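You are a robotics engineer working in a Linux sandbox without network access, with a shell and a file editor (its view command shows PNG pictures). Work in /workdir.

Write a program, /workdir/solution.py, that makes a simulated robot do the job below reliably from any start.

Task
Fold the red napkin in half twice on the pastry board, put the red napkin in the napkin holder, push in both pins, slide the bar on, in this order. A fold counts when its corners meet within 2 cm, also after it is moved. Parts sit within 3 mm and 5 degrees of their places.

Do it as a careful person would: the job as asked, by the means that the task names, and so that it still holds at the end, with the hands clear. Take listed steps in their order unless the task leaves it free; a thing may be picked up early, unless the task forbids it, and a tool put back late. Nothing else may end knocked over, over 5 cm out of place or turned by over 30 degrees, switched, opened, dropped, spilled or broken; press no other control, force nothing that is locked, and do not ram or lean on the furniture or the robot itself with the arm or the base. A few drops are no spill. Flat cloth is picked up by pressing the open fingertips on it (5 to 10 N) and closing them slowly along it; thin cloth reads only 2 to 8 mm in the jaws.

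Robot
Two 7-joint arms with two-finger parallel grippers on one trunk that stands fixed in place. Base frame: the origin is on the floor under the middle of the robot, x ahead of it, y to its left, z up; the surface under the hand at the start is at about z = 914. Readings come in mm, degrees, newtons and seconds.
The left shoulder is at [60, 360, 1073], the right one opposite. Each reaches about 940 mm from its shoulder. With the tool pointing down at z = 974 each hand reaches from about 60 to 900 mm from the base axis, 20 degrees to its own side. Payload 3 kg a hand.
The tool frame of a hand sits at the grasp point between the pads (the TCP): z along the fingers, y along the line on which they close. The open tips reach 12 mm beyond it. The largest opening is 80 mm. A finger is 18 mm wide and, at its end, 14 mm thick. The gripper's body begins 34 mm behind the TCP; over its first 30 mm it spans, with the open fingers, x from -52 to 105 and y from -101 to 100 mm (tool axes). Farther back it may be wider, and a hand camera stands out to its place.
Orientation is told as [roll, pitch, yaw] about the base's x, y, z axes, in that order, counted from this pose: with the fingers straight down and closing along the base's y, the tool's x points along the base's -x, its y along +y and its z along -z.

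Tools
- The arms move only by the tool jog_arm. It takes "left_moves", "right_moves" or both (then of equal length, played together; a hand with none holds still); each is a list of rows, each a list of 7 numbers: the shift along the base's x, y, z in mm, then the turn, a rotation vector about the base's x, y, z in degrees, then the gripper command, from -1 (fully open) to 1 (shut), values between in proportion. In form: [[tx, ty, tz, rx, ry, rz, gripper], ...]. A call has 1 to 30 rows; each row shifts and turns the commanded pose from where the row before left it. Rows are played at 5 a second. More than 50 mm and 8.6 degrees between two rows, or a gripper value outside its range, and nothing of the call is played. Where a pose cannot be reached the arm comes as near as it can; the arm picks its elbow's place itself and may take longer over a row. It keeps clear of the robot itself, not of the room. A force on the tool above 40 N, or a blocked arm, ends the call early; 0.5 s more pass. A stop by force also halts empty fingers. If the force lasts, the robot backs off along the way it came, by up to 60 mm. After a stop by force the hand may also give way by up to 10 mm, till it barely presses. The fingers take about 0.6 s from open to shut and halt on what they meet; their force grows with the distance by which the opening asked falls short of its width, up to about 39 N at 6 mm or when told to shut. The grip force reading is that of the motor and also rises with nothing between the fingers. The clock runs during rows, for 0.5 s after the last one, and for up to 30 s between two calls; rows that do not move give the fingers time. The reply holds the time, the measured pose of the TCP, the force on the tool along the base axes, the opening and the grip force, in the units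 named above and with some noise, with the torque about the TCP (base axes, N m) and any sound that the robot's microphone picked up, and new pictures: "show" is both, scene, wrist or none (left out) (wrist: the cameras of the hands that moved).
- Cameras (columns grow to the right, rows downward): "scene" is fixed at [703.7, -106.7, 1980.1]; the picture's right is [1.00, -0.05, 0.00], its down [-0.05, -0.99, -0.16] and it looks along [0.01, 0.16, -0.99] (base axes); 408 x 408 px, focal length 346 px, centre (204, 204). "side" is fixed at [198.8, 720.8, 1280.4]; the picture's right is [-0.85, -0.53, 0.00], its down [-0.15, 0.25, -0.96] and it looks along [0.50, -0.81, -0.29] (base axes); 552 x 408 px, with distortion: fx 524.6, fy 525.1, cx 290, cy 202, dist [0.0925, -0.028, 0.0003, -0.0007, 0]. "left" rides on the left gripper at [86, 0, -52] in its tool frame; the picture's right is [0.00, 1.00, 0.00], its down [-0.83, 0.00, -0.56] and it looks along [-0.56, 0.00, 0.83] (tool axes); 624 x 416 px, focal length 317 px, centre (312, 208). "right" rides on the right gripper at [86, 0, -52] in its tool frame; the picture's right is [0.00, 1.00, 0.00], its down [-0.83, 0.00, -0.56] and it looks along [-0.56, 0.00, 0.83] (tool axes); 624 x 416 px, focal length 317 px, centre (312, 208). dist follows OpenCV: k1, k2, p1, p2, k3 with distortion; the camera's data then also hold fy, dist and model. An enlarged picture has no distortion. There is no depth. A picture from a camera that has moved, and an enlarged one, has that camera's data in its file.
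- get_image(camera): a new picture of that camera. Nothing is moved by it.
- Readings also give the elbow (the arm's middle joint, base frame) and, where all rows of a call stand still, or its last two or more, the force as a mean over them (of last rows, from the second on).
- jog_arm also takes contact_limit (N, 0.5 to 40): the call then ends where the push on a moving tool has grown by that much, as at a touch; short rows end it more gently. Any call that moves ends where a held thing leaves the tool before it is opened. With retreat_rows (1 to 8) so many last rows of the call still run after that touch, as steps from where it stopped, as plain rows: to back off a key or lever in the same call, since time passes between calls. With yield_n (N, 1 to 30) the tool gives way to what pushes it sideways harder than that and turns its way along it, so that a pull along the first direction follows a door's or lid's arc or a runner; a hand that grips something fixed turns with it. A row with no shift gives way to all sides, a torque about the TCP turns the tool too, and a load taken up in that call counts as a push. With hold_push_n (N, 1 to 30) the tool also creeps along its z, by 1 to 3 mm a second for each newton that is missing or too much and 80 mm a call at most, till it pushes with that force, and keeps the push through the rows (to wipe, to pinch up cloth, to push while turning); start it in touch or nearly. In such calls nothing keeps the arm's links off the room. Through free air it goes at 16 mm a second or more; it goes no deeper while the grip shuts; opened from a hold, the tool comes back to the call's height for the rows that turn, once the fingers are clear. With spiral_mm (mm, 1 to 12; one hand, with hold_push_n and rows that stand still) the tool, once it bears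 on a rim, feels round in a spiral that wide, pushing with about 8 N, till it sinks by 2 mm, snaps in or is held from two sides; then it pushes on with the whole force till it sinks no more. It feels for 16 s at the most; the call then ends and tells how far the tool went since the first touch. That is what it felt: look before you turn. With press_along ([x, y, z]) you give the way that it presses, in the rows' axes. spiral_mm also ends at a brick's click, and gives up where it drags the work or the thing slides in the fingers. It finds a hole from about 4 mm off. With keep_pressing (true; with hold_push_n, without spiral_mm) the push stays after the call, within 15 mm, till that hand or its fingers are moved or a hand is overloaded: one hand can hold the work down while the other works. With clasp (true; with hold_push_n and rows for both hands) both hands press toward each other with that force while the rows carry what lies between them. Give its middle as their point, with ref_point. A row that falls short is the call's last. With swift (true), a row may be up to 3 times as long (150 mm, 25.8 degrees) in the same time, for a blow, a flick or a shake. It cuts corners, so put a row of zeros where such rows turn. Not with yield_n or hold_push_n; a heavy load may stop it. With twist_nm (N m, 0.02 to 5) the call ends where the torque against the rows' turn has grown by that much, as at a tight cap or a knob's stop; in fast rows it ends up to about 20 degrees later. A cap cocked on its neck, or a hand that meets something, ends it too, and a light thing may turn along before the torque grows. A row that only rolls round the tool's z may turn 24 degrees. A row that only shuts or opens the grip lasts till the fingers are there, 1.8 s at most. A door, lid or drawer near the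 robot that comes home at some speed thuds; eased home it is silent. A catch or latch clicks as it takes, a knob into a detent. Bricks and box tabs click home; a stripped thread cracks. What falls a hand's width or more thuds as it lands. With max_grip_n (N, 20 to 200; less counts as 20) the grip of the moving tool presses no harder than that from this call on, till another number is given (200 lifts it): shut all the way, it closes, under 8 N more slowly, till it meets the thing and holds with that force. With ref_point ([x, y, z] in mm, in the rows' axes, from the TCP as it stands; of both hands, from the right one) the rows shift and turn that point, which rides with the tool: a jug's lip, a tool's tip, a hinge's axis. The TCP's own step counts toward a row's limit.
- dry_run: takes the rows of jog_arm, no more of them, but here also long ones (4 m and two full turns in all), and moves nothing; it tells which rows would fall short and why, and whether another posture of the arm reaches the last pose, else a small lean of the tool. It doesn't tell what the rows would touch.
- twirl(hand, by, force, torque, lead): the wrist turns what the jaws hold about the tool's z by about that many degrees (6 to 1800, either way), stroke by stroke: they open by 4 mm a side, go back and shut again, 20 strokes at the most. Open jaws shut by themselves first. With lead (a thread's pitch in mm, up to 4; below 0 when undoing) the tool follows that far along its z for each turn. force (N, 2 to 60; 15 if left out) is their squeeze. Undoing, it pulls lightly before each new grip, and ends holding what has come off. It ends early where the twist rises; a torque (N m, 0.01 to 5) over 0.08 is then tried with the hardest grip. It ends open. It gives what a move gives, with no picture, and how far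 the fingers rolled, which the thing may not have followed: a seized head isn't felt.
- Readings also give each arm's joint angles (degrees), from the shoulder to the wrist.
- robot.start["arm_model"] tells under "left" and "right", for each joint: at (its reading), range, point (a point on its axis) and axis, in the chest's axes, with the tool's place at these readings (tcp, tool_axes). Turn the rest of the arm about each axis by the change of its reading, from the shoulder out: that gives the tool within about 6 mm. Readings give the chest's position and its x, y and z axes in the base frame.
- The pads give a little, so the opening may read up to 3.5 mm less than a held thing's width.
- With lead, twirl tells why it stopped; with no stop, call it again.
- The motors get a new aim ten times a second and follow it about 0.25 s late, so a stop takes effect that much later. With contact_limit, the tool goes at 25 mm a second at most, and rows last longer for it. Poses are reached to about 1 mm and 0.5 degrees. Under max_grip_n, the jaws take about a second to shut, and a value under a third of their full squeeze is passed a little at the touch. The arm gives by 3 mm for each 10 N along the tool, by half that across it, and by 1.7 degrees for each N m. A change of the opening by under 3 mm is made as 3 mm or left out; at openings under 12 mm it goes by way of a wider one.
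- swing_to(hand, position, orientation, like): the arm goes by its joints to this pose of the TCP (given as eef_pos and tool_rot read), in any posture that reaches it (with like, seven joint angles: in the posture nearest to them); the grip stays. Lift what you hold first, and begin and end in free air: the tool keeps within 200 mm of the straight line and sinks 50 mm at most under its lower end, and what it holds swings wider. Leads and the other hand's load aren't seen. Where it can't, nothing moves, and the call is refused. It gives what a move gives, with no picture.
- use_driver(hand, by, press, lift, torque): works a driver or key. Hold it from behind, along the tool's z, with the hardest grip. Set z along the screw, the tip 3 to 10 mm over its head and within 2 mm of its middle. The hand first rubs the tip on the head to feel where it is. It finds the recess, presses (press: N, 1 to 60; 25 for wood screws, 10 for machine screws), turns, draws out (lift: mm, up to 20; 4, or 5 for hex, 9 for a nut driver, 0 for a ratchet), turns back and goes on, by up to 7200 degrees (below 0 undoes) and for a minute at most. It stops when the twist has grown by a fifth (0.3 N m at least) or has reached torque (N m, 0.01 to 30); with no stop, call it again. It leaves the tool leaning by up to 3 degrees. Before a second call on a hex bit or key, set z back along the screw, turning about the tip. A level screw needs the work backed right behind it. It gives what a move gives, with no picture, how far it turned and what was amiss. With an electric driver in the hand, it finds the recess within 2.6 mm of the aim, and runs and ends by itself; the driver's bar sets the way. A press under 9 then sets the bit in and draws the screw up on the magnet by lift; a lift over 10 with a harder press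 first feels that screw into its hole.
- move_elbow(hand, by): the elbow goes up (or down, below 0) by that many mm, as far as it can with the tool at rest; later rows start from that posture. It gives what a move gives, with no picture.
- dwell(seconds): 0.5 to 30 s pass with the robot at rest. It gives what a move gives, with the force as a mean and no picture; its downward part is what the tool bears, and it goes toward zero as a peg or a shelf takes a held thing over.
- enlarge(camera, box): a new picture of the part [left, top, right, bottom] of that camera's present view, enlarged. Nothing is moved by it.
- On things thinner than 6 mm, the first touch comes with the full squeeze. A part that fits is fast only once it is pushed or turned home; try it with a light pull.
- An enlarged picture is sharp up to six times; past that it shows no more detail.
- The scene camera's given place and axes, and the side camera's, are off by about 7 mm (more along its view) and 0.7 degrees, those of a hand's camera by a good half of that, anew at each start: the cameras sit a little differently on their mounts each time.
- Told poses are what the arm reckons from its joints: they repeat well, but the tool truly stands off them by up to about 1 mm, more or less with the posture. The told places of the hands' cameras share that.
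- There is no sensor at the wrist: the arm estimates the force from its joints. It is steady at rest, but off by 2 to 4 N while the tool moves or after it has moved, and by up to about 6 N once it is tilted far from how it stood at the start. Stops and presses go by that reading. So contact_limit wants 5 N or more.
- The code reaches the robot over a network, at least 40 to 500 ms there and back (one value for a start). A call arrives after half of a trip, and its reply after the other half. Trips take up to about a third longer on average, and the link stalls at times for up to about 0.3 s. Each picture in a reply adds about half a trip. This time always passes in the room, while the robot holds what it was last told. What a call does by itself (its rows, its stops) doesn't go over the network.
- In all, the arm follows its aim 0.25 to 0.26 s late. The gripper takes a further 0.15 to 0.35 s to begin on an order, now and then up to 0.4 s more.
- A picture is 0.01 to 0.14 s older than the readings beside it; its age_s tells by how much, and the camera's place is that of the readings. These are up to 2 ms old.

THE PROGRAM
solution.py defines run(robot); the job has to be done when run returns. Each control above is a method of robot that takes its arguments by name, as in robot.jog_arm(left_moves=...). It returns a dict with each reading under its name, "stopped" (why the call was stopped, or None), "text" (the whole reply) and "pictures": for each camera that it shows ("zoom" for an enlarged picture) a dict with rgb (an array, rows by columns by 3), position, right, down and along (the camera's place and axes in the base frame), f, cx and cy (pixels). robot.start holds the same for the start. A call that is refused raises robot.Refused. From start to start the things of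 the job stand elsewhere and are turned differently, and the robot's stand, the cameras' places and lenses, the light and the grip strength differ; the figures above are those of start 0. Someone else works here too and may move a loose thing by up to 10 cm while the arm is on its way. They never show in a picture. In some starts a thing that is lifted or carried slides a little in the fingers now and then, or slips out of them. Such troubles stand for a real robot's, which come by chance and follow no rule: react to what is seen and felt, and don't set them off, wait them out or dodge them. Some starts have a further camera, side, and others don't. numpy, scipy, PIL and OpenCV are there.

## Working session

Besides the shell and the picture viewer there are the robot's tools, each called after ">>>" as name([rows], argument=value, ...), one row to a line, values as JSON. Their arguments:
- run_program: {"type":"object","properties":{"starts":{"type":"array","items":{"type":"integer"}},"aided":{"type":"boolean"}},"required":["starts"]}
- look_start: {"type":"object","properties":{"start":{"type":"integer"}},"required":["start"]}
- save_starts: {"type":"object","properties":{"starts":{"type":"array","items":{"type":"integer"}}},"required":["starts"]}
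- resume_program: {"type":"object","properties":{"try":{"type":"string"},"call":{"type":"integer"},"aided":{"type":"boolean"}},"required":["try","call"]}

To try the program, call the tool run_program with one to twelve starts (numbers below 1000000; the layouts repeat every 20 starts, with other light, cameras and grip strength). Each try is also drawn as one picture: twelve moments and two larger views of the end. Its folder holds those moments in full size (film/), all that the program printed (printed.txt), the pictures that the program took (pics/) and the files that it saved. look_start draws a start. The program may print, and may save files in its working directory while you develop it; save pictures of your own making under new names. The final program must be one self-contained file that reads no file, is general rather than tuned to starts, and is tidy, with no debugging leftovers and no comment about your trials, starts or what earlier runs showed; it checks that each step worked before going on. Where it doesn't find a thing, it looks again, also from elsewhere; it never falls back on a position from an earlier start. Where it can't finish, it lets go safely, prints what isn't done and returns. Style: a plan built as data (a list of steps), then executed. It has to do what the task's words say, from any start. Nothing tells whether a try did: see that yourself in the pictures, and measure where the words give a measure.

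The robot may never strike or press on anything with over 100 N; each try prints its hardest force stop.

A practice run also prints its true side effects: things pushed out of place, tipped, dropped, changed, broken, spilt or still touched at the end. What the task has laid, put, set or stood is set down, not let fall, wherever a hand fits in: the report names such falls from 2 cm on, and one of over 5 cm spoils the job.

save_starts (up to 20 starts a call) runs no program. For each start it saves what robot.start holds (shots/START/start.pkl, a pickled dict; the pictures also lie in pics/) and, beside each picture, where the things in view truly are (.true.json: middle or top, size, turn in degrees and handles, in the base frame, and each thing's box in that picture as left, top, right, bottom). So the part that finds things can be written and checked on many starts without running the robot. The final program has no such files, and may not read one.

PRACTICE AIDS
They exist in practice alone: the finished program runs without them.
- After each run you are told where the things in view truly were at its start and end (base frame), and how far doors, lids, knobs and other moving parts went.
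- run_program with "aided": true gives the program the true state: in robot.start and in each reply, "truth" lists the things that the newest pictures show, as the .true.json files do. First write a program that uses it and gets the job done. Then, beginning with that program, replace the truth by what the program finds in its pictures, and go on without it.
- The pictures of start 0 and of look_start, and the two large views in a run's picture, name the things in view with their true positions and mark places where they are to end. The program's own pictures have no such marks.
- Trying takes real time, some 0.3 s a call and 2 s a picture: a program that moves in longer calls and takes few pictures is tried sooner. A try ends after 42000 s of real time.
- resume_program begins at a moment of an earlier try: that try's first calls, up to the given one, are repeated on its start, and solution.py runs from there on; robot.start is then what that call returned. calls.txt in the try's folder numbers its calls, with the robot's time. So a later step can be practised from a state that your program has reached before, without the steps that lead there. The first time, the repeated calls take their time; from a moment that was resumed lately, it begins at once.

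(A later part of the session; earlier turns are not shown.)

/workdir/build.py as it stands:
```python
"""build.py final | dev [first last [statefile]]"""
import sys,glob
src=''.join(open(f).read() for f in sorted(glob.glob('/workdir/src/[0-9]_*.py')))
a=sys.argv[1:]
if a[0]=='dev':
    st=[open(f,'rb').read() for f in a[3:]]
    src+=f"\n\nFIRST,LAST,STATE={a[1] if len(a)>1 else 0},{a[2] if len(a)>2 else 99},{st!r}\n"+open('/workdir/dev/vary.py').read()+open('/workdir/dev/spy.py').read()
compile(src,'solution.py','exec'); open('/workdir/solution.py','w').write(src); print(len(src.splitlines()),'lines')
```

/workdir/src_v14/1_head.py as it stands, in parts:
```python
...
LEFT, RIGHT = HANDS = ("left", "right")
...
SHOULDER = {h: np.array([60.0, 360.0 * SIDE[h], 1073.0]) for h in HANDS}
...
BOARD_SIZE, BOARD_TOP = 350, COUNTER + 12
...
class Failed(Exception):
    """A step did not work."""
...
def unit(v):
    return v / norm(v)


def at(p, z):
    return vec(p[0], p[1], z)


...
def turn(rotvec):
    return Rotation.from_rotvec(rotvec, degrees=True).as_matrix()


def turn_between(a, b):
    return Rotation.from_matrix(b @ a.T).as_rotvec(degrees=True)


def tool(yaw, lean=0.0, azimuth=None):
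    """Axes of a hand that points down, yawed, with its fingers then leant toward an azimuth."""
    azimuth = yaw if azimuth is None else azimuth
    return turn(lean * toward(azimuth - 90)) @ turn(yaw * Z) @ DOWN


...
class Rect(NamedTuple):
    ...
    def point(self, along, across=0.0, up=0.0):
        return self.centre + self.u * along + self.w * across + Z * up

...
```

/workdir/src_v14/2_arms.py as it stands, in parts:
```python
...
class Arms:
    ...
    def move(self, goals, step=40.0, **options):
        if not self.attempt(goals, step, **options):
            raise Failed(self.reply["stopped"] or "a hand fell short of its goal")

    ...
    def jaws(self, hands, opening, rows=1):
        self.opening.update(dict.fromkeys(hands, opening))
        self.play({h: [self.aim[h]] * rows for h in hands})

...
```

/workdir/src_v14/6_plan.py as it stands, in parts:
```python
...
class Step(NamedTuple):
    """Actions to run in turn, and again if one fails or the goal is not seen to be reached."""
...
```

```bash
cd /workdir && cat dev/spy.py; cat dev/vary60.py | head -30; cat dev/tab2.py | head -20
```

```text
# ======== practice harness
import time, pickle, traceback, sys
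np.set_printoptions(precision=1, suppress=True, linewidth=250)
_LOG = open("log.txt", "w")
def log(*a): print(*a, file=_LOG, flush=True)
def _s(v): return ','.join(f"{x:.1f}".rstrip('0').rstrip('.') for x in v)
def _r(r): return None if r is None else f"[{_s(r.centre[:2])} yaw {r.yaw:.1f} {r.length:.0f}x{r.width:.0f}]"
class Spy:
    def __init__(s, r):
        s.r = r; s.Refused = r.Refused; s.n = 0; s.tag = 'x'; s.seen = {}; s.start = r.start
        if 'left_eef_pos' not in s.start: s.start = r.dwell(seconds=.5)
        s.cams = r.start.get('pictures', {}); s.note(r.start)
        if 'scene' not in s.cams:
            try: s.cams = r.get_image(camera='side')['pictures']
            except Exception: s.cams = r.get_image(camera='scene')['pictures']
    def note(s, L):
        T = {}
        for t in L.get('truth') or []:
            n = t['name']
            if n == 'red napkin': T[n] = ' '.join(_s(c) for c in t['own_corners']) + f" top {t['top_z']} open {t['lies_open']}"; s.nap = t
            elif n in ('brass pin', 'weight bar', 'pin block', 'bottle stopper'): T[n] = T.get(n, '') + f"{_s(t['centre'])} y{t['yaw']} t{t['tilt']}; "
            elif n in ('pastry board', 'napkin holder') and 'top' in t: T[n] = f"{_s(t['top'])} y{t['yaw']}"
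        for n, v in T.items():
            if s.seen.get(n) != v: log('      T', n, v)
        s.seen.update(T)
    def get_image(s, **k):
        s.n += 1; L = s.last = s.r.get_image(**k); s.note(L); return L
    def __getattr__(s, name):
        def call(**k):
            s.n += 1; t = time.time(); L = getattr(s.r, name)(**k)
            hs = [h for h in HANDS if h + '_moves' in k] or HANDS
            if 'left_eef_pos' in L:
                log(f"  #{s.n} t={L['t']:.1f}/{time.time()-t:.0f}", *[f"| {h[0]} {_s(L[h+'_eef_pos'])} r{_s(np.round(L[h+'_tool_rot']))} F{_s(L[h+'_contact_force'])} g{L[h+'_finger_gap']}" for h in hs], {a: b for a, b in k.items() if 'moves' not in a} or '', L['stopped'] or '')
            for ln in L['text'].splitlines():
                if not ln.startswith(('t:', 'left_', 'right_', 'chest', 'left joints allow', 'right joints allow', 'stops so far', 'hardest press')): log('   >>', ln[:260])
            if s.tag in PROBE and hasattr(s, 'nap') and name == 'jog_arm' and (L['right_finger_gap'] < 20 or s.shut):
                s.get_image(camera='right'); O = np.array(s.nap['own_corners']); log('PROBE', L['right_finger_gap'], ' '.join(_s(c) for c in (O - O[2])))
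            s.shut = L.get('right_finger_gap', 80) < 20
            return L
        return call
    def shot(s, name, job, c=None, e=None):
        cam = 'side' if 'side' in s.cams else 'scene'
        if cam not in s.cams: return s.get_image(camera='scene')
        p = s.cams[cam]; zs = (920, 960) if c is None else (c[2] - e / 2, c[2] + e / 2); c = job.napkin.centre if c is None else c; e = e or max(job.napkin.length, job.napkin.width) / 2 + 25
        d = np.array([[c[0] + x, c[1] + y, z] for x in (-e, e) for y in (-e, e) for z in zs]) - p['position']; z = d @ p['along']
        uv = np.c_[p['cx'] + p['f'] * (d @ p['right']) / z, p['cy'] + p['f'] * (d @ p['down']) / z]; h, w = p['rgb'].shape[:2]
        box = [int(x) for x in (*np.clip(uv.min(0), 0, [w - 20, h - 20]), *np.clip(uv.max(0), 20, [w, h]))]
        s.n += 1; L = s.r.enlarge(camera=cam, box=box); s.note(L)
        cv2.imwrite(f's_{name}.png', L['pictures']['zoom']['rgb'][:, :, ::-1])
_view = Job.view
def _v(job, hand):
    v = _view(job, hand); s = job.robot; name = f"v{s.n:03d}_{s.tag}_{hand[0]}"; log('    view', name)
    cv2.imwrite(name + '.png', v.rgb[:, :, ::-1])
    pickle.dump(dict(args=(s.last['pictures'][hand], job.arms.pose(hand), job.arms.gap(hand), job.mount[hand], job.stone[hand]), truth=s.last.get('truth'), board=job.board and tuple(job.board), holder=job.holder and tuple(job.holder)), open(name + '.pkl', 'wb'))
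    return v
Job.view = _v
def _trace(name):
    f = globals()[name]
    def g(*a, **k):
        try: r = f(*a, **k)
        except Failed as e: log('    ?', name, 'FAILED', e); raise
        log('    =', name, _r(r) if isinstance(r, Rect) else np.round(r, 1).tolist() if r is not None else None); return r
    globals()[name] = g
for _n in TRACE: _trace(_n)
def _wrap(action):
    name = getattr(action, '__name__', None) or action.func.__name__
    def g(job):
        s = job.robot; s.tag = name; log('ACT', name); _save(job)
        try:
            r = action(job)
            if isinstance(r, (bool, np.bool_)): log('GOAL', name, r, _r(job.napkin))
            return r
        except Exception as e: log('FAIL', name, repr(e), '' if isinstance(e, Failed) else traceback.format_exc()); raise
        finally:
            if name in SHOTS and job.napkin is not None and hasattr(s, 'nap'):
                s.shot(name, job); O = np.array(s.nap['own_corners'])
                D = np.linalg.norm(O[:, None] - O, axis=2)
                log('RES', name, f"03 {_s(O[0]-O[3])} 12 {_s(O[1]-O[2])}" if D.max() > 100 else f"spread {D.max():.0f} " + ' '.join(_s(c) for c in (O - O[2])))
    return g
_carry = carry_out
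def _save(job):
    pickle.dump({k: (('R',) + tuple(v) if isinstance(v, Rect) else v) for k, v in vars(job).items() if k not in ('robot', 'arms', 'surveyed', 'views')}, open(f'state_{job.robot.n}.pkl', 'wb'))
def carry_out(job, step):
    log('STEP', step.name, 'call', job.robot.n)
    return _carry(job, step._replace(actions=[_wrap(a) for a in step.actions], goal=step.goal and _wrap(step.goal)))
_run = run
def run(robot):
    global PLAN
    B = [t['top'] for t in robot.start.get('truth') or [] if t['name'] == 'pastry board' and 'top' in t]
    key = int(np.argmin(np.linalg.norm(np.array([(809,14),(807,-32),(792,6),(743,17),(716,43),(730,24),(807,-38),(784,-22),(794,11),(714,13),(730,17),(736,26),(786,19),(763,-20),(817,-31),(754,20),(787,7),(742,14),(775,18),(768,18)]) - B[0][:2], axis=1))) if B else 0
    if "IDS" in globals(): key = min(IDS, key=lambda k: norm(np.array(IDS[k]) - robot.start["pictures"]["scene"]["position"]))
    t0 = time.time(); VARY(key)
    if STATE:
        init = Job.__init__
        def again(job, r):
            sts = [{k: Rect(*v[1:]) if isinstance(v, tuple) and v[0] == 'R' else v for k, v in pickle.loads(b).items()} for b in STATE]
            if len(sts) > 1:
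                r.get_image(camera='scene'); sts.sort(key=lambda q: norm(q['napkin'].centre[:2] - r.nap['centre'][:2]))
            init(job, r); vars(job).update(sts[0])
        Job.__init__ = again
    PLAN = globals().get('TEST') or PLAN[FIRST:LAST]
    _run(Spy(robot)); log('END real', round(time.time() - t0))
SHOTS=['fold_once','fold_again','carry_napkin','centre_napkin']
PROBE=[]
TRACE=['find_board','napkin_rect','find_holder','find_checks']
def VARY(key): pass
_held=check_held
def check_held(job,hands):
    p=np.mean([job.arms.pos(h) for h in hands],0); job.robot.shot(f'p{job.robot.n:03d}',job,at(p,(p[2]+930)/2),70*len(hands))
    O=np.array(job.robot.nap['own_corners']); log('HELD',job.robot.tag[0],[job.arms.gap(h) for h in hands],'03',_s(O[0]-O[3]),'12',_s(O[1]-O[2]),'32',_s(O[3]-O[2]),'z',_s(O[:,2]-926))
    _held(job,hands)
TRACE+=['agreement','upright_pins','exact_socket','find_bar','bar_on_board','lying_pin']
def close(job,name,box=(192,260,432,416)):
    s=job.robot; s.n+=1; L=s.r.enlarge(camera='right',box=list(box)); s.note(L)
    im=L['pictures']['zoom']['rgb'][:,:,::-1].astype(float)
    cv2.imwrite(f'z{s.n:03d}_{name}.png',np.uint8(255*np.clip(im/np.percentile(im,99),0,1)**.6))
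check_held=_held
def probe(job,name,pic=False):
    p=job.arms.pos(RIGHT)
    if pic: job.robot.shot(f'p{job.robot.n:03d}_{name}',job,at(p,(p[2]+930)/2),100)
    else: job.robot.get_image(camera='side')
    O=np.array(job.robot.nap['own_corners']); D=np.linalg.norm(O[:,None]-O,axis=2).max()
    log('PR',name,job.arms.gap(RIGHT),'apex %.0f [%.0f]'%(job.robot.nap['top_z']-p[2]+12,D),' '.join(_s(np.round(c)) for c in O-at(p,926)))
def begin(job):
    measures(job, 0.5, 1)
    arms, board, napkin = job.arms, job.board, job.napkin
    end = at(board.point(-70, -135), CLOTH_TCP)
    ways = [Rect(end + 205 * toward(yaw), yaw) for yaw in board.yaw + np.arange(90, 115)]
    way = next((w for w in ways if in_reach(RIGHT, w.point(0, 0, HANG), DOWN)), ways[-1])
    axes = reaching(RIGHT, napkin.point(GX, 0, 150), napkin.yaw, napkin.yaw)
    arms.move({RIGHT: (napkin.point(GX, 0, 45), axes), LEFT: aside(LEFT)})
    raise_ridge(job, RIGHT)
import re,glob,sys,numpy as np
def f(v): return ','.join(f'{x:.0f}' for x in v)
def nap(l): return np.array([[float(x) for x in c.split(',')] for c in l.split()[3:7]])
def hands(l): return {h:np.array([float(x) for x in p.split(',')]) for h,p in re.findall(r'\| ([lr]) ([-0-9.,]+)',l)}
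for d in sorted(glob.glob(sys.argv[1])):
    t=open(d+'/log.txt').read()
    m=re.search(r'ACT fold_again\n(.*?)RES fold_again',t,re.S)
    if not m or 'FAIL ' in m.group(1): continue
    H={};out=[];g=99
    for l in m.group(1).splitlines():
        H.update(hands(l)); q=re.search(r'\| l [^|]* g([0-9.]+)',l)
        if q: g=float(q.group(1))
        if 'T red napkin' in l and g<5:
            N=nap(l); s=f"{(N[0]-H['l'])[2]:.0f}/{(N[3]-H['l'])[2]:.0f}"
            out.append(s)
    print(d[5:],' '.join(out),re.search(r'RES turn_strip (.*)',t).group(1),'|',re.search(r'RES smooth_top (.*)',t).group(1))
```

```bash
cd /workdir && cat > dev/vary.py <<'E'
SHOTS=[]
PROBE=[]
TRACE=['find_board','find_holder','find_bar','bar_on_board']
KEY=[0]
def VARY(key): KEY[0]=key
_swing=swing_out
_done=[]
def swing_out(job):
    if _done: return _swing(job)
    _done.append(1)
    f={0:0.0,1:0.3,2:0.5,3:0.7,4:1.0,5:-0.5,6:0.15,9:0.3,13:0.4,14:0.6,16:0.85,18:0.2}[KEY[0]]
    arms, start = job.arms, job.arms.aim[LEFT][0]
    out, over = [at(SHOULDER[LEFT] + 735 * unit(at(p - SHOULDER[LEFT], 0)), start[2])
                 for p in (start + 100 * X, job.board.point(0, BOARD_SIZE / 2 - 70))]
    arms.move({LEFT: (out+(out-start)*min(f,0), None)}, step=30)
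    if f>0:
        A=arms.aim[LEFT][1]
        arms.move({LEFT: (out+(over-out)*f, turn(turn_between(A,tool(job.board.yaw - 90))*f)@A)}, step=30)
    arms.jaws([LEFT],40); arms.opening[LEFT]=0
    raise Failed(f'test drop {f}')
TEST=[Step('cal',[calibrate,look_at_board,look_for_holder]),Step('bar',[fetch_bar],None,6),Step('clear',[stand_clear])]
E
python3 build.py dev
```

```text
1530 lines
```

>>> run_program(starts=[0,1,2,3,4,5,6,9,13,14,16,18], aided=true)

```text
start 0: the program ran to its end; ended at 187 s after 128 calls; force stops 0; side effects: none; picture: runs/084_start0/film.png
truly, at the start (base frame, mm): red napkin middle [755.0, 17.0, 927.0], its own corners [[606.0, 157.0, 915.0], [612.0, -124.0, 915.0], [905.0, -128.0, 927.0], [900.0, 166.0, 927.0]], 97% lying open; pastry board top [809.0, 14.0, 926.0], turned -89.0 degrees; napkin holder top [690.0, -300.0, 922.0], turned 0.0 degrees; weight bar middle [666.0, 314.0, 923.0], turned -3.0 degrees; brass pin middle [647.0, 370.0, 946.0], turned -92.0 degrees; brass pin middle [697.0, 368.0, 946.0], turned -92.0 degrees; bottle stopper middle [661.0, 253.0, 924.0], turned -174.0 degrees; pin block middle [672.0, 369.0, 924.0], turned -2.0 degrees; napkin holder middle [690.0, -300.0, 927.0], turned 0.0 degrees
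truly, at the end (base frame, mm): red napkin middle [754.0, 16.0, 926.0], its own corners [[605.0, 158.0, 915.0], [612.0, -126.0, 915.0], [905.0, -128.0, 927.0], [900.0, 166.0, 927.0]], 96% lying open; pastry board top [809.0, 14.0, 926.0], turned -89.0 degrees; napkin holder top [690.0, -300.0, 922.0], turned 0.0 degrees; weight bar middle [872.0, 290.0, 923.0], turned -1.0 degrees; brass pin middle [647.0, 370.0, 946.0], turned -92.0 degrees; brass pin middle [697.0, 368.0, 946.0], turned -92.0 degrees; napkin holder middle [690.0, -300.0, 927.0], turned 0.0 degrees; bottle stopper middle [661.0, 253.0, 924.0], turned -174.0 degrees; pin block middle [672.0, 369.0, 924.0], turned -2.0 degrees; tea towel middle [960.0, 501.0, 917.0], its own corners [[793.0, 615.0, 915.0], [795.0, 611.0, 917.0], [802.0, 612.0, 918.0], [807.0, 612.0, 920.0]], 27% lying open; towel drawer middle [737.0, 172.0, 787.0], slid to 0.0 (shut 0.0, open 380.0); pastry board middle [809.0, 14.0, 920.0], turned -89.0 degrees; cutlery drawer middle [736.0, -255.0, 786.0], slid to 0.0 (shut 0.0, open 380.0)
truly, parts that move: cutlery drawer slides from 0 (shut) to 380 (open) mm: 0 at the start, 0 to 0 on the way, 0 at the end; towel drawer slides from 0 (shut) to 380 (open) mm: 0 at the start, 0 to 0 on the way, 0 at the end; wrap drawer slides from 0 (shut) to 380 (open) mm: 0 at the start, 0 to 0 on the way, 0 at the end
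bar: test drop 0.0
bar: a hand fell short of its goal
bar: a hand fell short of its goal
bar: a hand fell short of its goal
bar: a hand fell short of its goal
bar: a hand fell short of its goal
Not done: bar; clear

start 1: the program ran to its end; ended at 134 s after 86 calls; force stops 0; side effects: none; picture: runs/084_start1/film.png
truly, at the start (base frame, mm): red napkin middle [717.0, -49.0, 925.0], its own corners [[574.0, 99.0, 915.0], [568.0, -184.0, 915.0], [860.0, -200.0, 927.0], [869.0, 93.0, 927.0]], 97% lying open; pastry board top [807.0, -32.0, 926.0], turned -87.0 degrees; napkin holder top [690.0, -350.0, 922.0], turned 0.0 degrees; weight bar middle [697.0, 271.0, 923.0], turned 7.0 degrees; brass pin middle [674.0, 372.0, 946.0], turned -110.0 degrees; brass pin middle [721.0, 354.0, 946.0], turned -110.0 degrees; bottle stopper middle [661.0, 204.0, 924.0], turned -174.0 degrees; pin block middle [697.0, 363.0, 924.0], turned -20.0 degrees; napkin holder middle [690.0, -350.0, 927.0], turned 0.0 degrees; pastry board middle [807.0, -32.0, 920.0], turned -87.0 degrees; cutlery drawer middle [736.0, -305.0, 786.0], slid to 0.0 (shut 0.0, open 380.0)
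truly, at the end (base frame, mm): red napkin middle [729.0, -51.0, 925.0], its own corners [[589.0, 101.0, 915.0], [578.0, -188.0, 915.0], [871.0, -207.0, 926.0], [884.0, 92.0, 927.0]], 98% lying open; pastry board top [807.0, -32.0, 926.0], turned -87.0 degrees; napkin holder top [690.0, -350.0, 922.0], turned 0.0 degrees; weight bar middle [703.0, -37.0, 936.0], turned -87.0 degrees; brass pin middle [674.0, 372.0, 946.0], turned -110.0 degrees; brass pin middle [721.0, 354.0, 946.0], turned -110.0 degrees; napkin holder middle [690.0, -350.0, 927.0], turned 0.0 degrees; pin block middle [697.0, 363.0, 924.0], turned -20.0 degrees; bottle stopper middle [661.0, 204.0, 924.0], turned -174.0 degrees; cutlery drawer middle [736.0, -305.0, 786.0], slid to 0.0 (shut 0.0, open 380.0); wrap drawer middle [740.0, 477.0, 789.0], slid to 0.0 (shut 0.0, open 380.0); towel drawer middle [737.0, 122.0, 787.0], slid to 0.0 (shut 0.0, open 380.0); pastry board middle [807.0, -32.0, 920.0], turned -87.0 degrees; tea towel middle [960.0, 452.0, 917.0], its own corners [[793.0, 566.0, 915.0], [795.0, 561.0, 917.0], [802.0, 562.0, 918.0], [806.0, 562.0, 920.0]], 27% lying open
truly, parts that move: cutlery drawer slides from 0 (shut) to 380 (open) mm: 0 at the start, 0 to 0 on the way, 0 at the end; towel drawer slides from 0 (shut) to 380 (open) mm: 0 at the start, 0 to 0 on the way, 0 at the end; wrap drawer slides from 0 (shut) to 380 (open) mm: 0 at the start, 0 to 0 on the way, 0 at the end
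bar: test drop 0.3
Done.

start 2: the program ran to its end; ended at 167 s after 94 calls; force stops 0; side effects: none; picture: runs/084_start2/film.png
truly, at the start (base frame, mm): red napkin middle [750.0, 35.0, 927.0], its own corners [[593.0, 166.0, 915.0], [612.0, -114.0, 927.0], [908.0, -101.0, 927.0], [887.0, 192.0, 926.0]], 97% lying open; pastry board top [792.0, 6.0, 926.0], turned -91.0 degrees; napkin holder top [690.0, -300.0, 922.0], turned 0.0 degrees; weight bar middle [701.0, 310.0, 923.0], turned 5.0 degrees; brass pin middle [705.0, 397.0, 946.0], turned -71.0 degrees; brass pin middle [752.0, 413.0, 946.0], turned -71.0 degrees; bottle stopper middle [661.0, 253.0, 924.0], turned -174.0 degrees; pin block middle [728.0, 405.0, 924.0], turned 19.0 degrees; napkin holder middle [690.0, -300.0, 927.0], turned 0.0 degrees; pastry board middle [792.0, 6.0, 920.0], turned -91.0 degrees; towel drawer middle [737.0, 172.0, 787.0], slid to 0.0 (shut 0.0, open 380.0)
truly, at the end (base frame, mm): red napkin middle [750.0, 33.0, 926.0], its own corners [[593.0, 166.0, 915.0], [615.0, -122.0, 927.0], [910.0, -102.0, 927.0], [887.0, 192.0, 926.0]], 99% lying open; pastry board top [792.0, 6.0, 926.0], turned -91.0 degrees; napkin holder top [690.0, -300.0, 922.0], turned 0.0 degrees; weight bar middle [689.0, 7.0, 936.0], turned -90.0 degrees; brass pin middle [705.0, 397.0, 946.0], turned -71.0 degrees; brass pin middle [752.0, 413.0, 946.0], turned -71.0 degrees; napkin holder middle [690.0, -300.0, 927.0], turned 0.0 degrees; bottle stopper middle [661.0, 253.0, 924.0], turned -174.0 degrees; pin block middle [728.0, 405.0, 924.0], turned 19.0 degrees; cutlery drawer middle [736.0, -255.0, 786.0], slid to 0.0 (shut 0.0, open 380.0); towel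 drawer middle [737.0, 172.0, 787.0], slid to 0.0 (shut 0.0, open 380.0); wrap drawer middle [740.0, 527.0, 789.0], slid to 0.0 (shut 0.0, open 380.0); pastry board middle [792.0, 6.0, 920.0], turned -91.0 degrees; tea towel middle [960.0, 501.0, 917.0], its own corners [[793.0, 615.0, 915.0], [795.0, 611.0, 917.0], [802.0, 612.0, 918.0], [807.0, 612.0, 920.0]], 27% lying open
truly, parts that move: towel drawer slides from 0 (shut) to 380 (open) mm: 0 at the start, 0 to 0 on the way, 0 at the end; cutlery drawer slides from 0 (shut) to 380 (open) mm: 0 at the start, 0 to 0 on the way, 0 at the end; wrap drawer slides from 0 (shut) to 380 (open) mm: 0 at the start, 0 to 0 on the way, 0 at the end
bar: stopped in row 4 (left hand): the held thing left the tool; the commanded pose is now the measured one
Done.

start 3: the program ran to its end; ended at 152 s after 94 calls; force stops 0; side effects: none; picture: runs/084_start3/film.png
truly, at the start (base frame, mm): red napkin middle [757.0, 26.0, 928.0], its own corners [[609.0, 171.0, 927.0], [607.0, -110.0, 927.0], [902.0, -123.0, 927.0], [907.0, 171.0, 927.0]], 98% lying open; pastry board top [743.0, 17.0, 926.0], turned -89.0 degrees; napkin holder top [690.0, -300.0, 922.0], turned 0.0 degrees; weight bar middle [683.0, 328.0, 923.0], turned -3.0 degrees; brass pin middle [636.0, 402.0, 946.0], turned -103.0 degrees; brass pin middle [685.0, 391.0, 946.0], turned -103.0 degrees; napkin holder middle [690.0, -300.0, 927.0], turned 0.0 degrees; pastry board middle [743.0, 17.0, 920.0], turned -89.0 degrees; bottle stopper middle [661.0, 253.0, 924.0], turned -174.0 degrees; pin block middle [661.0, 397.0, 924.0], turned -13.0 degrees; cutlery drawer middle [736.0, -255.0, 786.0], slid to 0.0 (shut 0.0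, open 380.0)
truly, at the end (base frame, mm): red napkin middle [742.0, 23.0, 927.0], its own corners [[593.0, 172.0, 927.0], [598.0, -126.0, 927.0], [894.0, -123.0, 927.0], [890.0, 173.0, 927.0]], 100% lying open; pastry board top [743.0, 17.0, 926.0], turned -89.0 degrees; napkin holder top [690.0, -300.0, 922.0], turned 0.0 degrees; weight bar middle [637.0, 24.0, 936.0], turned -89.0 degrees; brass pin middle [636.0, 402.0, 946.0], turned -103.0 degrees; brass pin middle [685.0, 391.0, 946.0], turned -102.0 degrees; pin block middle [661.0, 397.0, 924.0], turned -13.0 degrees; napkin holder middle [690.0, -300.0, 927.0], turned 0.0 degrees; bottle stopper middle [661.0, 253.0, 924.0], turned -174.0 degrees; cutlery drawer middle [736.0, -255.0, 786.0], slid to 0.0 (shut 0.0, open 380.0); towel drawer middle [737.0, 172.0, 787.0], slid to 0.0 (shut 0.0, open 380.0); pastry board middle [743.0, 17.0, 920.0], turned -89.0 degrees; wrap drawer middle [740.0, 527.0, 789.0], slid to 0.0 (shut 0.0, open 380.0); tea towel middle [960.0, 501.0, 917.0], its own corners [[793.0, 615.0, 915.0], [795.0, 611.0, 917.0], [802.0, 612.0, 918.0], [807.0, 612.0, 920.0]], 27% lying open
truly, parts that move: cutlery drawer slides from 0 (shut) to 380 (open) mm: 0 at the start, 0 to 0 on the way, 0 at the end; towel drawer slides from 0 (shut) to 380 (open) mm: 0 at the start, 0 to 0 on the way, 0 at the end; wrap drawer slides from 0 (shut) to 380 (open) mm: 0 at the start, 0 to 0 on the way, 0 at the end
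bar: test drop 0.7
Done.

start 4: the program ran to its end; ended at 152 s after 84 calls; force stops 0; side effects: none; picture: runs/084_start4/film.png
truly, at the start (base frame, mm): red napkin middle [714.0, 8.0, 928.0], its own corners [[561.0, 148.0, 927.0], [568.0, -133.0, 927.0], [864.0, -136.0, 926.0], [859.0, 158.0, 927.0]], 98% lying open; pastry board top [716.0, 43.0, 926.0], turned -91.0 degrees; napkin holder top [690.0, -300.0, 922.0], turned 0.0 degrees; weight bar middle [689.0, 304.0, 923.0], turned 2.0 degrees; brass pin middle [613.0, 409.0, 946.0], turned -127.0 degrees; brass pin middle [654.0, 379.0, 946.0], turned -127.0 degrees; bottle stopper middle [661.0, 253.0, 924.0], turned -174.0 degrees; pin block middle [634.0, 394.0, 924.0], turned -37.0 degrees; napkin holder middle [690.0, -300.0, 927.0], turned 0.0 degrees; pastry board middle [716.0, 43.0, 920.0], turned -91.0 degrees
truly, at the end (base frame, mm): red napkin middle [713.0, 8.0, 927.0], its own corners [[567.0, 156.0, 927.0], [569.0, -140.0, 926.0], [864.0, -136.0, 926.0], [858.0, 159.0, 927.0]], 99% lying open; pastry board top [716.0, 43.0, 926.0], turned -91.0 degrees; napkin holder top [690.0, -300.0, 922.0], turned 0.0 degrees; weight bar middle [610.0, 44.0, 936.0], turned -91.0 degrees; brass pin middle [613.0, 409.0, 946.0], turned -127.0 degrees; brass pin middle [654.0, 379.0, 946.0], turned -127.0 degrees; pin block middle [634.0, 394.0, 924.0], turned -37.0 degrees; napkin holder middle [690.0, -300.0, 927.0], turned 0.0 degrees; bottle stopper middle [661.0, 253.0, 924.0], turned -174.0 degrees; cutlery drawer middle [736.0, -255.0, 786.0], slid to 0.0 (shut 0.0, open 380.0); pastry board middle [716.0, 43.0, 920.0], turned -91.0 degrees; towel drawer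 middle [737.0, 172.0, 787.0], slid to 0.0 (shut 0.0, open 380.0); wrap drawer middle [740.0, 527.0, 789.0], slid to 0.0 (shut 0.0, open 380.0); tea towel middle [960.0, 501.0, 917.0], its own corners [[793.0, 615.0, 915.0], [795.0, 611.0, 917.0], [802.0, 612.0, 918.0], [807.0, 612.0, 920.0]], 27% lying open
truly, parts that move: cutlery drawer slides from 0 (shut) to 380 (open) mm: 0 at the start, 0 to 0 on the way, 0 at the end; towel drawer slides from 0 (shut) to 380 (open) mm: 0 at the start, 0 to 0 on the way, 0 at the end; wrap drawer slides from 0 (shut) to 380 (open) mm: 0 at the start, 0 to 0 on the way, 0 at the end
bar: test drop 1.0
bar: a hand fell short of its goal
Done.

start 5: the program ran to its end; ended at 121 s after 69 calls; force stops 0; side effects: none; picture: runs/084_start5/film.png
truly, at the start (base frame, mm): red napkin middle [722.0, 29.0, 928.0], its own corners [[573.0, 172.0, 927.0], [573.0, -108.0, 927.0], [869.0, -119.0, 927.0], [871.0, 175.0, 927.0]], 96% lying open; pastry board top [730.0, 24.0, 926.0], turned -93.0 degrees; napkin holder top [690.0, -300.0, 922.0], turned 0.0 degrees; weight bar middle [722.0, 313.0, 923.0], turned 5.0 degrees; brass pin middle [602.0, 401.0, 946.0], turned -60.0 degrees; brass pin middle [646.0, 426.0, 946.0], turned -60.0 degrees; pin block middle [624.0, 414.0, 924.0], turned 30.0 degrees; bottle stopper middle [661.0, 253.0, 924.0], turned -174.0 degrees; napkin holder middle [690.0, -300.0, 927.0], turned 0.0 degrees; pastry board middle [730.0, 24.0, 920.0], turned -93.0 degrees
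truly, at the end (base frame, mm): red napkin middle [716.0, 27.0, 927.0], its own corners [[568.0, 175.0, 927.0], [571.0, -121.0, 927.0], [866.0, -119.0, 927.0], [864.0, 175.0, 927.0]], 100% lying open; pastry board top [730.0, 24.0, 926.0], turned -93.0 degrees; napkin holder top [690.0, -300.0, 922.0], turned 0.0 degrees; weight bar middle [625.0, 28.0, 936.0], turned -93.0 degrees; brass pin middle [602.0, 401.0, 946.0], turned -60.0 degrees; brass pin middle [646.0, 426.0, 946.0], turned -60.0 degrees; pin block middle [624.0, 414.0, 924.0], turned 30.0 degrees; napkin holder middle [690.0, -300.0, 927.0], turned 0.0 degrees; bottle stopper middle [661.0, 253.0, 924.0], turned -174.0 degrees; cutlery drawer middle [736.0, -255.0, 786.0], slid to 0.0 (shut 0.0, open 380.0); towel drawer middle [737.0, 172.0, 787.0], slid to 0.0 (shut 0.0, open 380.0); pastry board middle [730.0, 24.0, 920.0], turned -93.0 degrees; tea towel middle [960.0, 501.0, 917.0], its own corners [[793.0, 615.0, 915.0], [795.0, 611.0, 917.0], [802.0, 612.0, 918.0], [807.0, 612.0, 920.0]], 27% lying open
truly, parts that move: cutlery drawer slides from 0 (shut) to 380 (open) mm: 0 at the start, 0 to 0 on the way, 0 at the end; towel drawer slides from 0 (shut) to 380 (open) mm: 0 at the start, 0 to 0 on the way, 0 at the end; wrap drawer slides from 0 (shut) to 380 (open) mm: 0 at the start, 0 to 0 on the way, 0 at the end
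bar: test drop -0.5
Done.

start 6: the program ran to its end; ended at 134 s after 88 calls; force stops 0; side effects: none; picture: runs/084_start6/film.png
truly, at the start (base frame, mm): red napkin middle [724.0, -9.0, 926.0], its own corners [[575.0, 132.0, 915.0], [579.0, -149.0, 915.0], [873.0, -154.0, 927.0], [870.0, 140.0, 927.0]], 97% lying open; pastry board top [807.0, -38.0, 926.0], turned -90.0 degrees; napkin holder top [690.0, -350.0, 922.0], turned 0.0 degrees; weight bar middle [669.0, 257.0, 923.0], turned 4.0 degrees; brass pin middle [705.0, 327.0, 946.0], turned -57.0 degrees; brass pin middle [747.0, 354.0, 946.0], turned -57.0 degrees; bottle stopper middle [661.0, 203.0, 924.0], turned -174.0 degrees; pin block middle [726.0, 341.0, 924.0], turned 33.0 degrees; napkin holder middle [690.0, -350.0, 927.0], turned 0.0 degrees; pastry board middle [807.0, -38.0, 920.0], turned -90.0 degrees
truly, at the end (base frame, mm): red napkin middle [726.0, -12.0, 925.0], its own corners [[576.0, 131.0, 915.0], [585.0, -162.0, 915.0], [879.0, -157.0, 927.0], [871.0, 140.0, 927.0]], 99% lying open; pastry board top [807.0, -38.0, 926.0], turned -90.0 degrees; napkin holder top [690.0, -350.0, 922.0], turned 0.0 degrees; weight bar middle [703.0, -36.0, 936.0], turned -90.0 degrees; brass pin middle [705.0, 327.0, 946.0], turned -57.0 degrees; brass pin middle [747.0, 354.0, 946.0], turned -57.0 degrees; napkin holder middle [690.0, -350.0, 927.0], turned 0.0 degrees; pin block middle [726.0, 341.0, 924.0], turned 33.0 degrees; bottle stopper middle [661.0, 203.0, 924.0], turned -174.0 degrees; cutlery drawer middle [736.0, -305.0, 786.0], slid to 0.0 (shut 0.0, open 380.0); wrap drawer middle [740.0, 477.0, 789.0], slid to 0.0 (shut 0.0, open 380.0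); towel drawer middle [737.0, 122.0, 787.0], slid to 0.0 (shut 0.0, open 380.0); pastry board middle [807.0, -38.0, 920.0], turned -90.0 degrees; tea towel middle [960.0, 451.0, 917.0], its own corners [[793.0, 565.0, 915.0], [795.0, 561.0, 917.0], [802.0, 562.0, 918.0], [807.0, 562.0, 920.0]], 27% lying open
truly, parts that move: cutlery drawer slides from 0 (shut) to 380 (open) mm: 0 at the start, 0 to 0 on the way, 0 at the end; towel drawer slides from 0 (shut) to 380 (open) mm: 0 at the start, 0 to 0 on the way, 0 at the end; wrap drawer slides from 0 (shut) to 380 (open) mm: 0 at the start, 0 to 0 on the way, 0 at the end
bar: test drop 0.15
bar: stopped in row 4 (left hand): the held thing left the tool; the commanded pose is now the measured one
Done.

start 9: the program ran to its end; ended at 128 s after 68 calls; force stops 0; side effects: none; picture: runs/084_start9/film.png
truly, at the start (base frame, mm): red napkin middle [746.0, 9.0, 928.0], its own corners [[603.0, 159.0, 927.0], [591.0, -122.0, 927.0], [887.0, -144.0, 927.0], [901.0, 149.0, 926.0]], 98% lying open; pastry board top [714.0, 13.0, 926.0], turned -91.0 degrees; napkin holder top [690.0, -300.0, 922.0], turned 0.0 degrees; weight bar middle [822.0, 307.0, 923.0], turned 4.0 degrees; brass pin middle [677.0, 406.0, 946.0], turned -117.0 degrees; brass pin middle [722.0, 383.0, 946.0], turned -117.0 degrees; napkin holder middle [690.0, -300.0, 927.0], turned 0.0 degrees; pastry board middle [714.0, 13.0, 920.0], turned -91.0 degrees; cutlery drawer middle [736.0, -255.0, 786.0], slid to 0.0 (shut 0.0, open 380.0)
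truly, at the end (base frame, mm): red napkin middle [740.0, 7.0, 927.0], its own corners [[596.0, 159.0, 927.0], [590.0, -136.0, 927.0], [885.0, -144.0, 927.0], [893.0, 150.0, 927.0]], 99% lying open; pastry board top [714.0, 13.0, 926.0], turned -91.0 degrees; napkin holder top [690.0, -300.0, 922.0], turned 0.0 degrees; weight bar middle [610.0, 14.0, 936.0], turned -91.0 degrees; brass pin middle [677.0, 406.0, 946.0], turned -117.0 degrees; brass pin middle [722.0, 383.0, 946.0], turned -117.0 degrees; napkin holder middle [690.0, -300.0, 927.0], turned 0.0 degrees; bottle stopper middle [661.0, 253.0, 924.0], turned -174.0 degrees; pin block middle [699.0, 394.0, 924.0], turned -27.0 degrees; cutlery drawer middle [736.0, -255.0, 786.0], slid to 0.0 (shut 0.0, open 380.0); towel drawer middle [737.0, 172.0, 787.0], slid to 0.0 (shut 0.0, open 380.0); pastry board middle [714.0, 13.0, 920.0], turned -91.0 degrees; wrap drawer middle [740.0, 527.0, 789.0], slid to 0.0 (shut 0.0, open 380.0); tea towel middle [960.0, 501.0, 917.0], its own corners [[793.0, 615.0, 915.0], [795.0, 611.0, 917.0], [802.0, 612.0, 918.0], [807.0, 612.0, 920.0]], 27% lying open
truly, parts that move: cutlery drawer slides from 0 (shut) to 380 (open) mm: 0 at the start, 0 to 0 on the way, 0 at the end; towel drawer slides from 0 (shut) to 380 (open) mm: 0 at the start, 0 to 0 on the way, 0 at the end; wrap drawer slides from 0 (shut) to 380 (open) mm: 0 at the start, 0 to 0 on the way, 0 at the end
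bar: test drop 0.3
Done.

start 13: the program ran to its end; ended at 123 s after 71 calls; force stops 0; side effects: none; picture: runs/084_start13/film.png
truly, at the start (base frame, mm): red napkin middle [744.0, -12.0, 928.0], its own corners [[596.0, 133.0, 927.0], [593.0, -148.0, 927.0], [889.0, -161.0, 927.0], [894.0, 132.0, 927.0]], 99% lying open; pastry board top [763.0, -20.0, 926.0], turned -87.0 degrees; napkin holder top [690.0, -350.0, 922.0], turned 0.0 degrees; weight bar middle [701.0, 270.0, 923.0], turned 5.0 degrees; brass pin middle [646.0, 379.0, 946.0], turned -100.0 degrees; brass pin middle [696.0, 371.0, 946.0], turned -100.0 degrees; napkin holder middle [690.0, -350.0, 927.0], turned 0.0 degrees; bottle stopper middle [661.0, 203.0, 924.0], turned -174.0 degrees; pin block middle [671.0, 375.0, 924.0], turned -10.0 degrees; pastry board middle [763.0, -20.0, 920.0], turned -87.0 degrees; cutlery drawer middle [736.0, -305.0, 786.0], slid to 0.0 (shut 0.0, open 380.0)
truly, at the end (base frame, mm): red napkin middle [735.0, -16.0, 927.0], its own corners [[588.0, 135.0, 927.0], [589.0, -163.0, 927.0], [884.0, -163.0, 927.0], [885.0, 131.0, 927.0]], 100% lying open; pastry board top [763.0, -20.0, 926.0], turned -87.0 degrees; napkin holder top [690.0, -350.0, 922.0], turned 0.0 degrees; weight bar middle [658.0, -22.0, 936.0], turned -87.0 degrees; brass pin middle [646.0, 379.0, 946.0], turned -100.0 degrees; brass pin middle [696.0, 371.0, 946.0], turned -103.0 degrees; pin block middle [671.0, 375.0, 924.0], turned -10.0 degrees; napkin holder middle [690.0, -350.0, 927.0], turned 0.0 degrees; bottle stopper middle [661.0, 203.0, 924.0], turned -175.0 degrees; cutlery drawer middle [736.0, -305.0, 786.0], slid to 0.0 (shut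 0.0, open 380.0); wrap drawer middle [740.0, 477.0, 789.0], slid to 0.0 (shut 0.0, open 380.0); pastry board middle [763.0, -20.0, 920.0], turned -87.0 degrees; towel drawer middle [737.0, 122.0, 787.0], slid to 0.0 (shut 0.0, open 380.0); tea towel middle [960.0, 451.0, 917.0], its own corners [[793.0, 565.0, 915.0], [795.0, 561.0, 917.0], [802.0, 562.0, 918.0], [807.0, 562.0, 920.0]], 27% lying open
truly, parts that move: cutlery drawer slides from 0 (shut) to 380 (open) mm: 0 at the start, 0 to 0 on the way, 0 at the end; towel drawer slides from 0 (shut) to 380 (open) mm: 0 at the start, 0 to 0 on the way, 0 at the end; wrap drawer slides from 0 (shut) to 380 (open) mm: 0 at the start, 0 to 0 on the way, 0 at the end
bar: test drop 0.4
Done.

start 14: the program ran to its end; ended at 128 s after 73 calls; force stops 0; side effects: none; picture: runs/084_start14/film.png
truly, at the start (base frame, mm): red napkin middle [747.0, -16.0, 926.0], its own corners [[592.0, 119.0, 915.0], [615.0, -165.0, 915.0], [903.0, -152.0, 927.0], [886.0, 140.0, 927.0]], 96% lying open; pastry board top [817.0, -31.0, 926.0], turned -89.0 degrees; napkin holder top [690.0, -350.0, 922.0], turned 0.0 degrees; weight bar middle [666.0, 273.0, 923.0], turned 1.0 degrees; brass pin middle [682.0, 367.0, 946.0], turned -108.0 degrees; brass pin middle [730.0, 351.0, 946.0], turned -108.0 degrees; bottle stopper middle [661.0, 203.0, 924.0], turned -174.0 degrees; pin block middle [706.0, 359.0, 924.0], turned -18.0 degrees; napkin holder middle [690.0, -350.0, 927.0], turned 0.0 degrees; pastry board middle [817.0, -31.0, 920.0], turned -89.0 degrees
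truly, at the end (base frame, mm): red napkin middle [746.0, -17.0, 925.0], its own corners [[592.0, 122.0, 915.0], [613.0, -172.0, 915.0], [904.0, -154.0, 927.0], [886.0, 139.0, 927.0]], 99% lying open; pastry board top [817.0, -31.0, 926.0], turned -89.0 degrees; napkin holder top [690.0, -350.0, 922.0], turned 0.0 degrees; weight bar middle [711.0, -28.0, 936.0], turned -89.0 degrees; brass pin middle [682.0, 367.0, 946.0], turned -108.0 degrees; brass pin middle [730.0, 351.0, 946.0], turned -108.0 degrees; napkin holder middle [690.0, -350.0, 927.0], turned 0.0 degrees; pin block middle [706.0, 359.0, 924.0], turned -18.0 degrees; bottle stopper middle [661.0, 203.0, 924.0], turned -174.0 degrees; cutlery drawer middle [736.0, -305.0, 786.0], slid to 0.0 (shut 0.0, open 380.0); wrap drawer middle [740.0, 477.0, 789.0], slid to 0.0 (shut 0.0, open 380.0); towel drawer middle [737.0, 122.0, 787.0], slid to 0.0 (shut 0.0, open 380.0); pastry board middle [817.0, -31.0, 920.0], turned -89.0 degrees; tea towel middle [960.0, 451.0, 917.0], its own corners [[793.0, 565.0, 915.0], [795.0, 561.0, 917.0], [802.0, 562.0, 918.0], [807.0, 562.0, 920.0]], 27% lying open
truly, parts that move: cutlery drawer slides from 0 (shut) to 380 (open) mm: 0 at the start, 0 to 0 on the way, 0 at the end; towel drawer slides from 0 (shut) to 380 (open) mm: 0 at the start, 0 to 0 on the way, 0 at the end; wrap drawer slides from 0 (shut) to 380 (open) mm: 0 at the start, 0 to 0 on the way, 0 at the end
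bar: test drop 0.6
bar: a hand fell short of its goal
Done.

start 16: the program ran to its end; ended at 154 s after 97 calls; force stops 0; side effects: none; picture: runs/084_start16/film.png
truly, at the start (base frame, mm): red napkin middle [745.0, 10.0, 927.0], its own corners [[586.0, 139.0, 915.0], [609.0, -141.0, 927.0], [905.0, -123.0, 927.0], [879.0, 169.0, 927.0]], 97% lying open; pastry board top [787.0, 7.0, 926.0], turned -89.0 degrees; napkin holder top [690.0, -300.0, 922.0], turned 0.0 degrees; weight bar middle [672.0, 322.0, 923.0], turned 6.0 degrees; brass pin middle [706.0, 423.0, 946.0], turned -108.0 degrees; brass pin middle [754.0, 407.0, 946.0], turned -108.0 degrees; napkin holder middle [690.0, -300.0, 927.0], turned 0.0 degrees; bottle stopper middle [661.0, 253.0, 924.0], turned -174.0 degrees; pastry board middle [787.0, 7.0, 920.0], turned -89.0 degrees; pin block middle [730.0, 415.0, 924.0], turned -18.0 degrees; cutlery drawer middle [736.0, -255.0, 786.0], slid to 0.0 (shut 0.0, open 380.0)
truly, at the end (base frame, mm): red napkin middle [745.0, 8.0, 926.0], its own corners [[586.0, 139.0, 915.0], [614.0, -151.0, 927.0], [908.0, -125.0, 927.0], [879.0, 169.0, 927.0]], 99% lying open; pastry board top [787.0, 7.0, 926.0], turned -89.0 degrees; napkin holder top [690.0, -300.0, 922.0], turned 0.0 degrees; weight bar middle [681.0, 5.0, 936.0], turned -89.0 degrees; brass pin middle [706.0, 423.0, 946.0], turned -108.0 degrees; brass pin middle [754.0, 407.0, 946.0], turned -108.0 degrees; napkin holder middle [690.0, -300.0, 927.0], turned 0.0 degrees; bottle stopper middle [661.0, 253.0, 924.0], turned -174.0 degrees; pin block middle [730.0, 415.0, 924.0], turned -18.0 degrees; cutlery drawer middle [736.0, -255.0, 786.0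], slid to 0.0 (shut 0.0, open 380.0); towel drawer middle [737.0, 172.0, 787.0], slid to 0.0 (shut 0.0, open 380.0); wrap drawer middle [740.0, 527.0, 789.0], slid to 0.0 (shut 0.0, open 380.0); pastry board middle [787.0, 7.0, 920.0], turned -89.0 degrees; tea towel middle [960.0, 501.0, 917.0], its own corners [[793.0, 615.0, 915.0], [795.0, 611.0, 917.0], [802.0, 612.0, 918.0], [807.0, 612.0, 920.0]], 27% lying open
truly, parts that move: cutlery drawer slides from 0 (shut) to 380 (open) mm: 0 at the start, 0 to 0 on the way, 0 at the end; towel drawer slides from 0 (shut) to 380 (open) mm: 0 at the start, 0 to 0 on the way, 0 at the end; wrap drawer slides from 0 (shut) to 380 (open) mm: 0 at the start, 0 to 0 on the way, 0 at the end
bar: stopped in row 5 (left hand): the held thing left the tool; the commanded pose is now the measured one
Done.

start 18: the program ran to its end; ended at 154 s after 95 calls; force stops 0; side effects: none; picture: runs/084_start18/film.png
truly, at the start (base frame, mm): red napkin middle [742.0, 34.0, 928.0], its own corners [[587.0, 171.0, 927.0], [599.0, -110.0, 927.0], [895.0, -107.0, 927.0], [885.0, 186.0, 927.0]], 98% lying open; pastry board top [775.0, 18.0, 926.0], turned -87.0 degrees; napkin holder top [690.0, -300.0, 922.0], turned 0.0 degrees; weight bar middle [697.0, 303.0, 923.0], turned -2.0 degrees; brass pin middle [636.0, 379.0, 946.0], turned -85.0 degrees; brass pin middle [686.0, 383.0, 946.0], turned -85.0 degrees; bottle stopper middle [661.0, 253.0, 924.0], turned -174.0 degrees; pin block middle [661.0, 381.0, 924.0], turned 5.0 degrees; napkin holder middle [690.0, -300.0, 927.0], turned 0.0 degrees; pastry board middle [775.0, 18.0, 920.0], turned -87.0 degrees; towel drawer middle [737.0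, 172.0, 787.0], slid to 0.0 (shut 0.0, open 380.0)
truly, at the end (base frame, mm): red napkin middle [732.0, 30.0, 926.0], its own corners [[581.0, 173.0, 918.0], [593.0, -125.0, 924.0], [888.0, -110.0, 927.0], [875.0, 184.0, 927.0]], 99% lying open; pastry board top [775.0, 18.0, 926.0], turned -87.0 degrees; napkin holder top [690.0, -300.0, 922.0], turned 0.0 degrees; weight bar middle [672.0, 11.0, 936.0], turned -88.0 degrees; brass pin middle [636.0, 379.0, 946.0], turned -85.0 degrees; brass pin middle [686.0, 383.0, 946.0], turned -85.0 degrees; pin block middle [661.0, 381.0, 924.0], turned 5.0 degrees; napkin holder middle [690.0, -300.0, 927.0], turned 0.0 degrees; bottle stopper middle [661.0, 253.0, 924.0], turned -174.0 degrees; cutlery drawer middle [736.0, -255.0, 786.0], slid to 0.0 (shut 0.0, open 380.0); towel drawer middle [737.0, 172.0, 787.0], slid to 0.0 (shut 0.0, open 380.0); wrap drawer middle [740.0, 527.0, 789.0], slid to 0.0 (shut 0.0, open 380.0); pastry board middle [775.0, 18.0, 920.0], turned -87.0 degrees; tea towel middle [960.0, 501.0, 917.0], its own corners [[793.0, 615.0, 915.0], [795.0, 611.0, 917.0], [802.0, 612.0, 918.0], [807.0, 612.0, 920.0]], 27% lying open
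truly, parts that move: towel drawer slides from 0 (shut) to 380 (open) mm: 0 at the start, 0 to 0 on the way, 0 at the end; cutlery drawer slides from 0 (shut) to 380 (open) mm: 0 at the start, 0 to 0 on the way, 0 at the end; wrap drawer slides from 0 (shut) to 380 (open) mm: 0 at the start, 0 to 0 on the way, 0 at the end
bar: test drop 0.2
Done.
```

```bash
cd /workdir && for s in 4 14; do echo == $s; grep -B7 "FAIL.*fell short" runs/084_start$s/log.txt | cut -c1-230 | head -9; done; echo == 0; grep "T weight bar\|FAIL" runs/084_start0/log.txt | head -8 | cut -c1-120; grep -B4 "FAIL.*fell short" runs/084_start0/log.txt | cut -c1-200 | head -5
```

```text
== 4
    view v050_fetch_bar_r
    = find_bar [760,129.3 yaw 89.7 254x22]
  #51 t=94.4/3 | r 730.1,129.2,1050.5 r10,-14,-2 F1.2,-0.4,3 g79.9  
    view v052_fetch_bar_r
    = find_bar [758.5,132.5 yaw -90.0 254x22]
  #53 t=97.2/2 | r 737.7,128.8,1031.5 r5,-12,26 F0.4,-0.5,3.3 g32.3  
   >> right hand out of reach, approached as far as the arm can: row 4 (row 4: the arm is stretched; short by 4.0 mm and 4.0 degrees)
FAIL fetch_bar Failed('a hand fell short of its goal') 
== 14
    view v048_fetch_bar_r
    = find_bar [787.8,170.4 yaw -41.0 254x22]
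  #49 t=84.1/1 | r 768.2,148.3,1046.3 r-7,-29,51 F2.4,2.4,0.5 g80.0  
    view v050_fetch_bar_r
    = find_bar [787.7,172.1 yaw -41.0 254x22]
  #51 t=87.2/2 | r 771.2,152.5,1034.6 r-10,-23,69 F0.7,1.1,-1 g31.6  
   >> right hand out of reach, approached as far as the arm can: row 3 (row 3: the arm is stretched; short by 4.0 mm and 5.0 degrees)
FAIL fetch_bar Failed('a hand fell short of its goal') 
== 0
      T weight bar 666,314,923 y-3.0 t0; 
FAIL fetch_bar Failed('test drop 0.0') 
      T weight bar 795,311,923 y-3.0 t0; 
    ? find_bar FAILED the bar is not in view
    ? find_bar FAILED the bar is not in view
    ? find_bar FAILED the bar is not in view
    ? find_bar FAILED the bar is not in view
    ? find_bar FAILED the bar is not in view
    view v067_fetch_bar_l
    = find_bar [870.5,289.5 yaw -1.5 254x22]
  #68 t=110.0/2 | l 869.3,299.9,996.1 r5,-2,-35 F-0.8,2.1,0.7 g32.3  
   >> left hand out of reach, approached as far as the arm can: row 8 (row 8: the arm is stretched; short by 4.0 mm and 4.0 degrees)
FAIL fetch_bar Failed('a hand fell short of its goal') 
```

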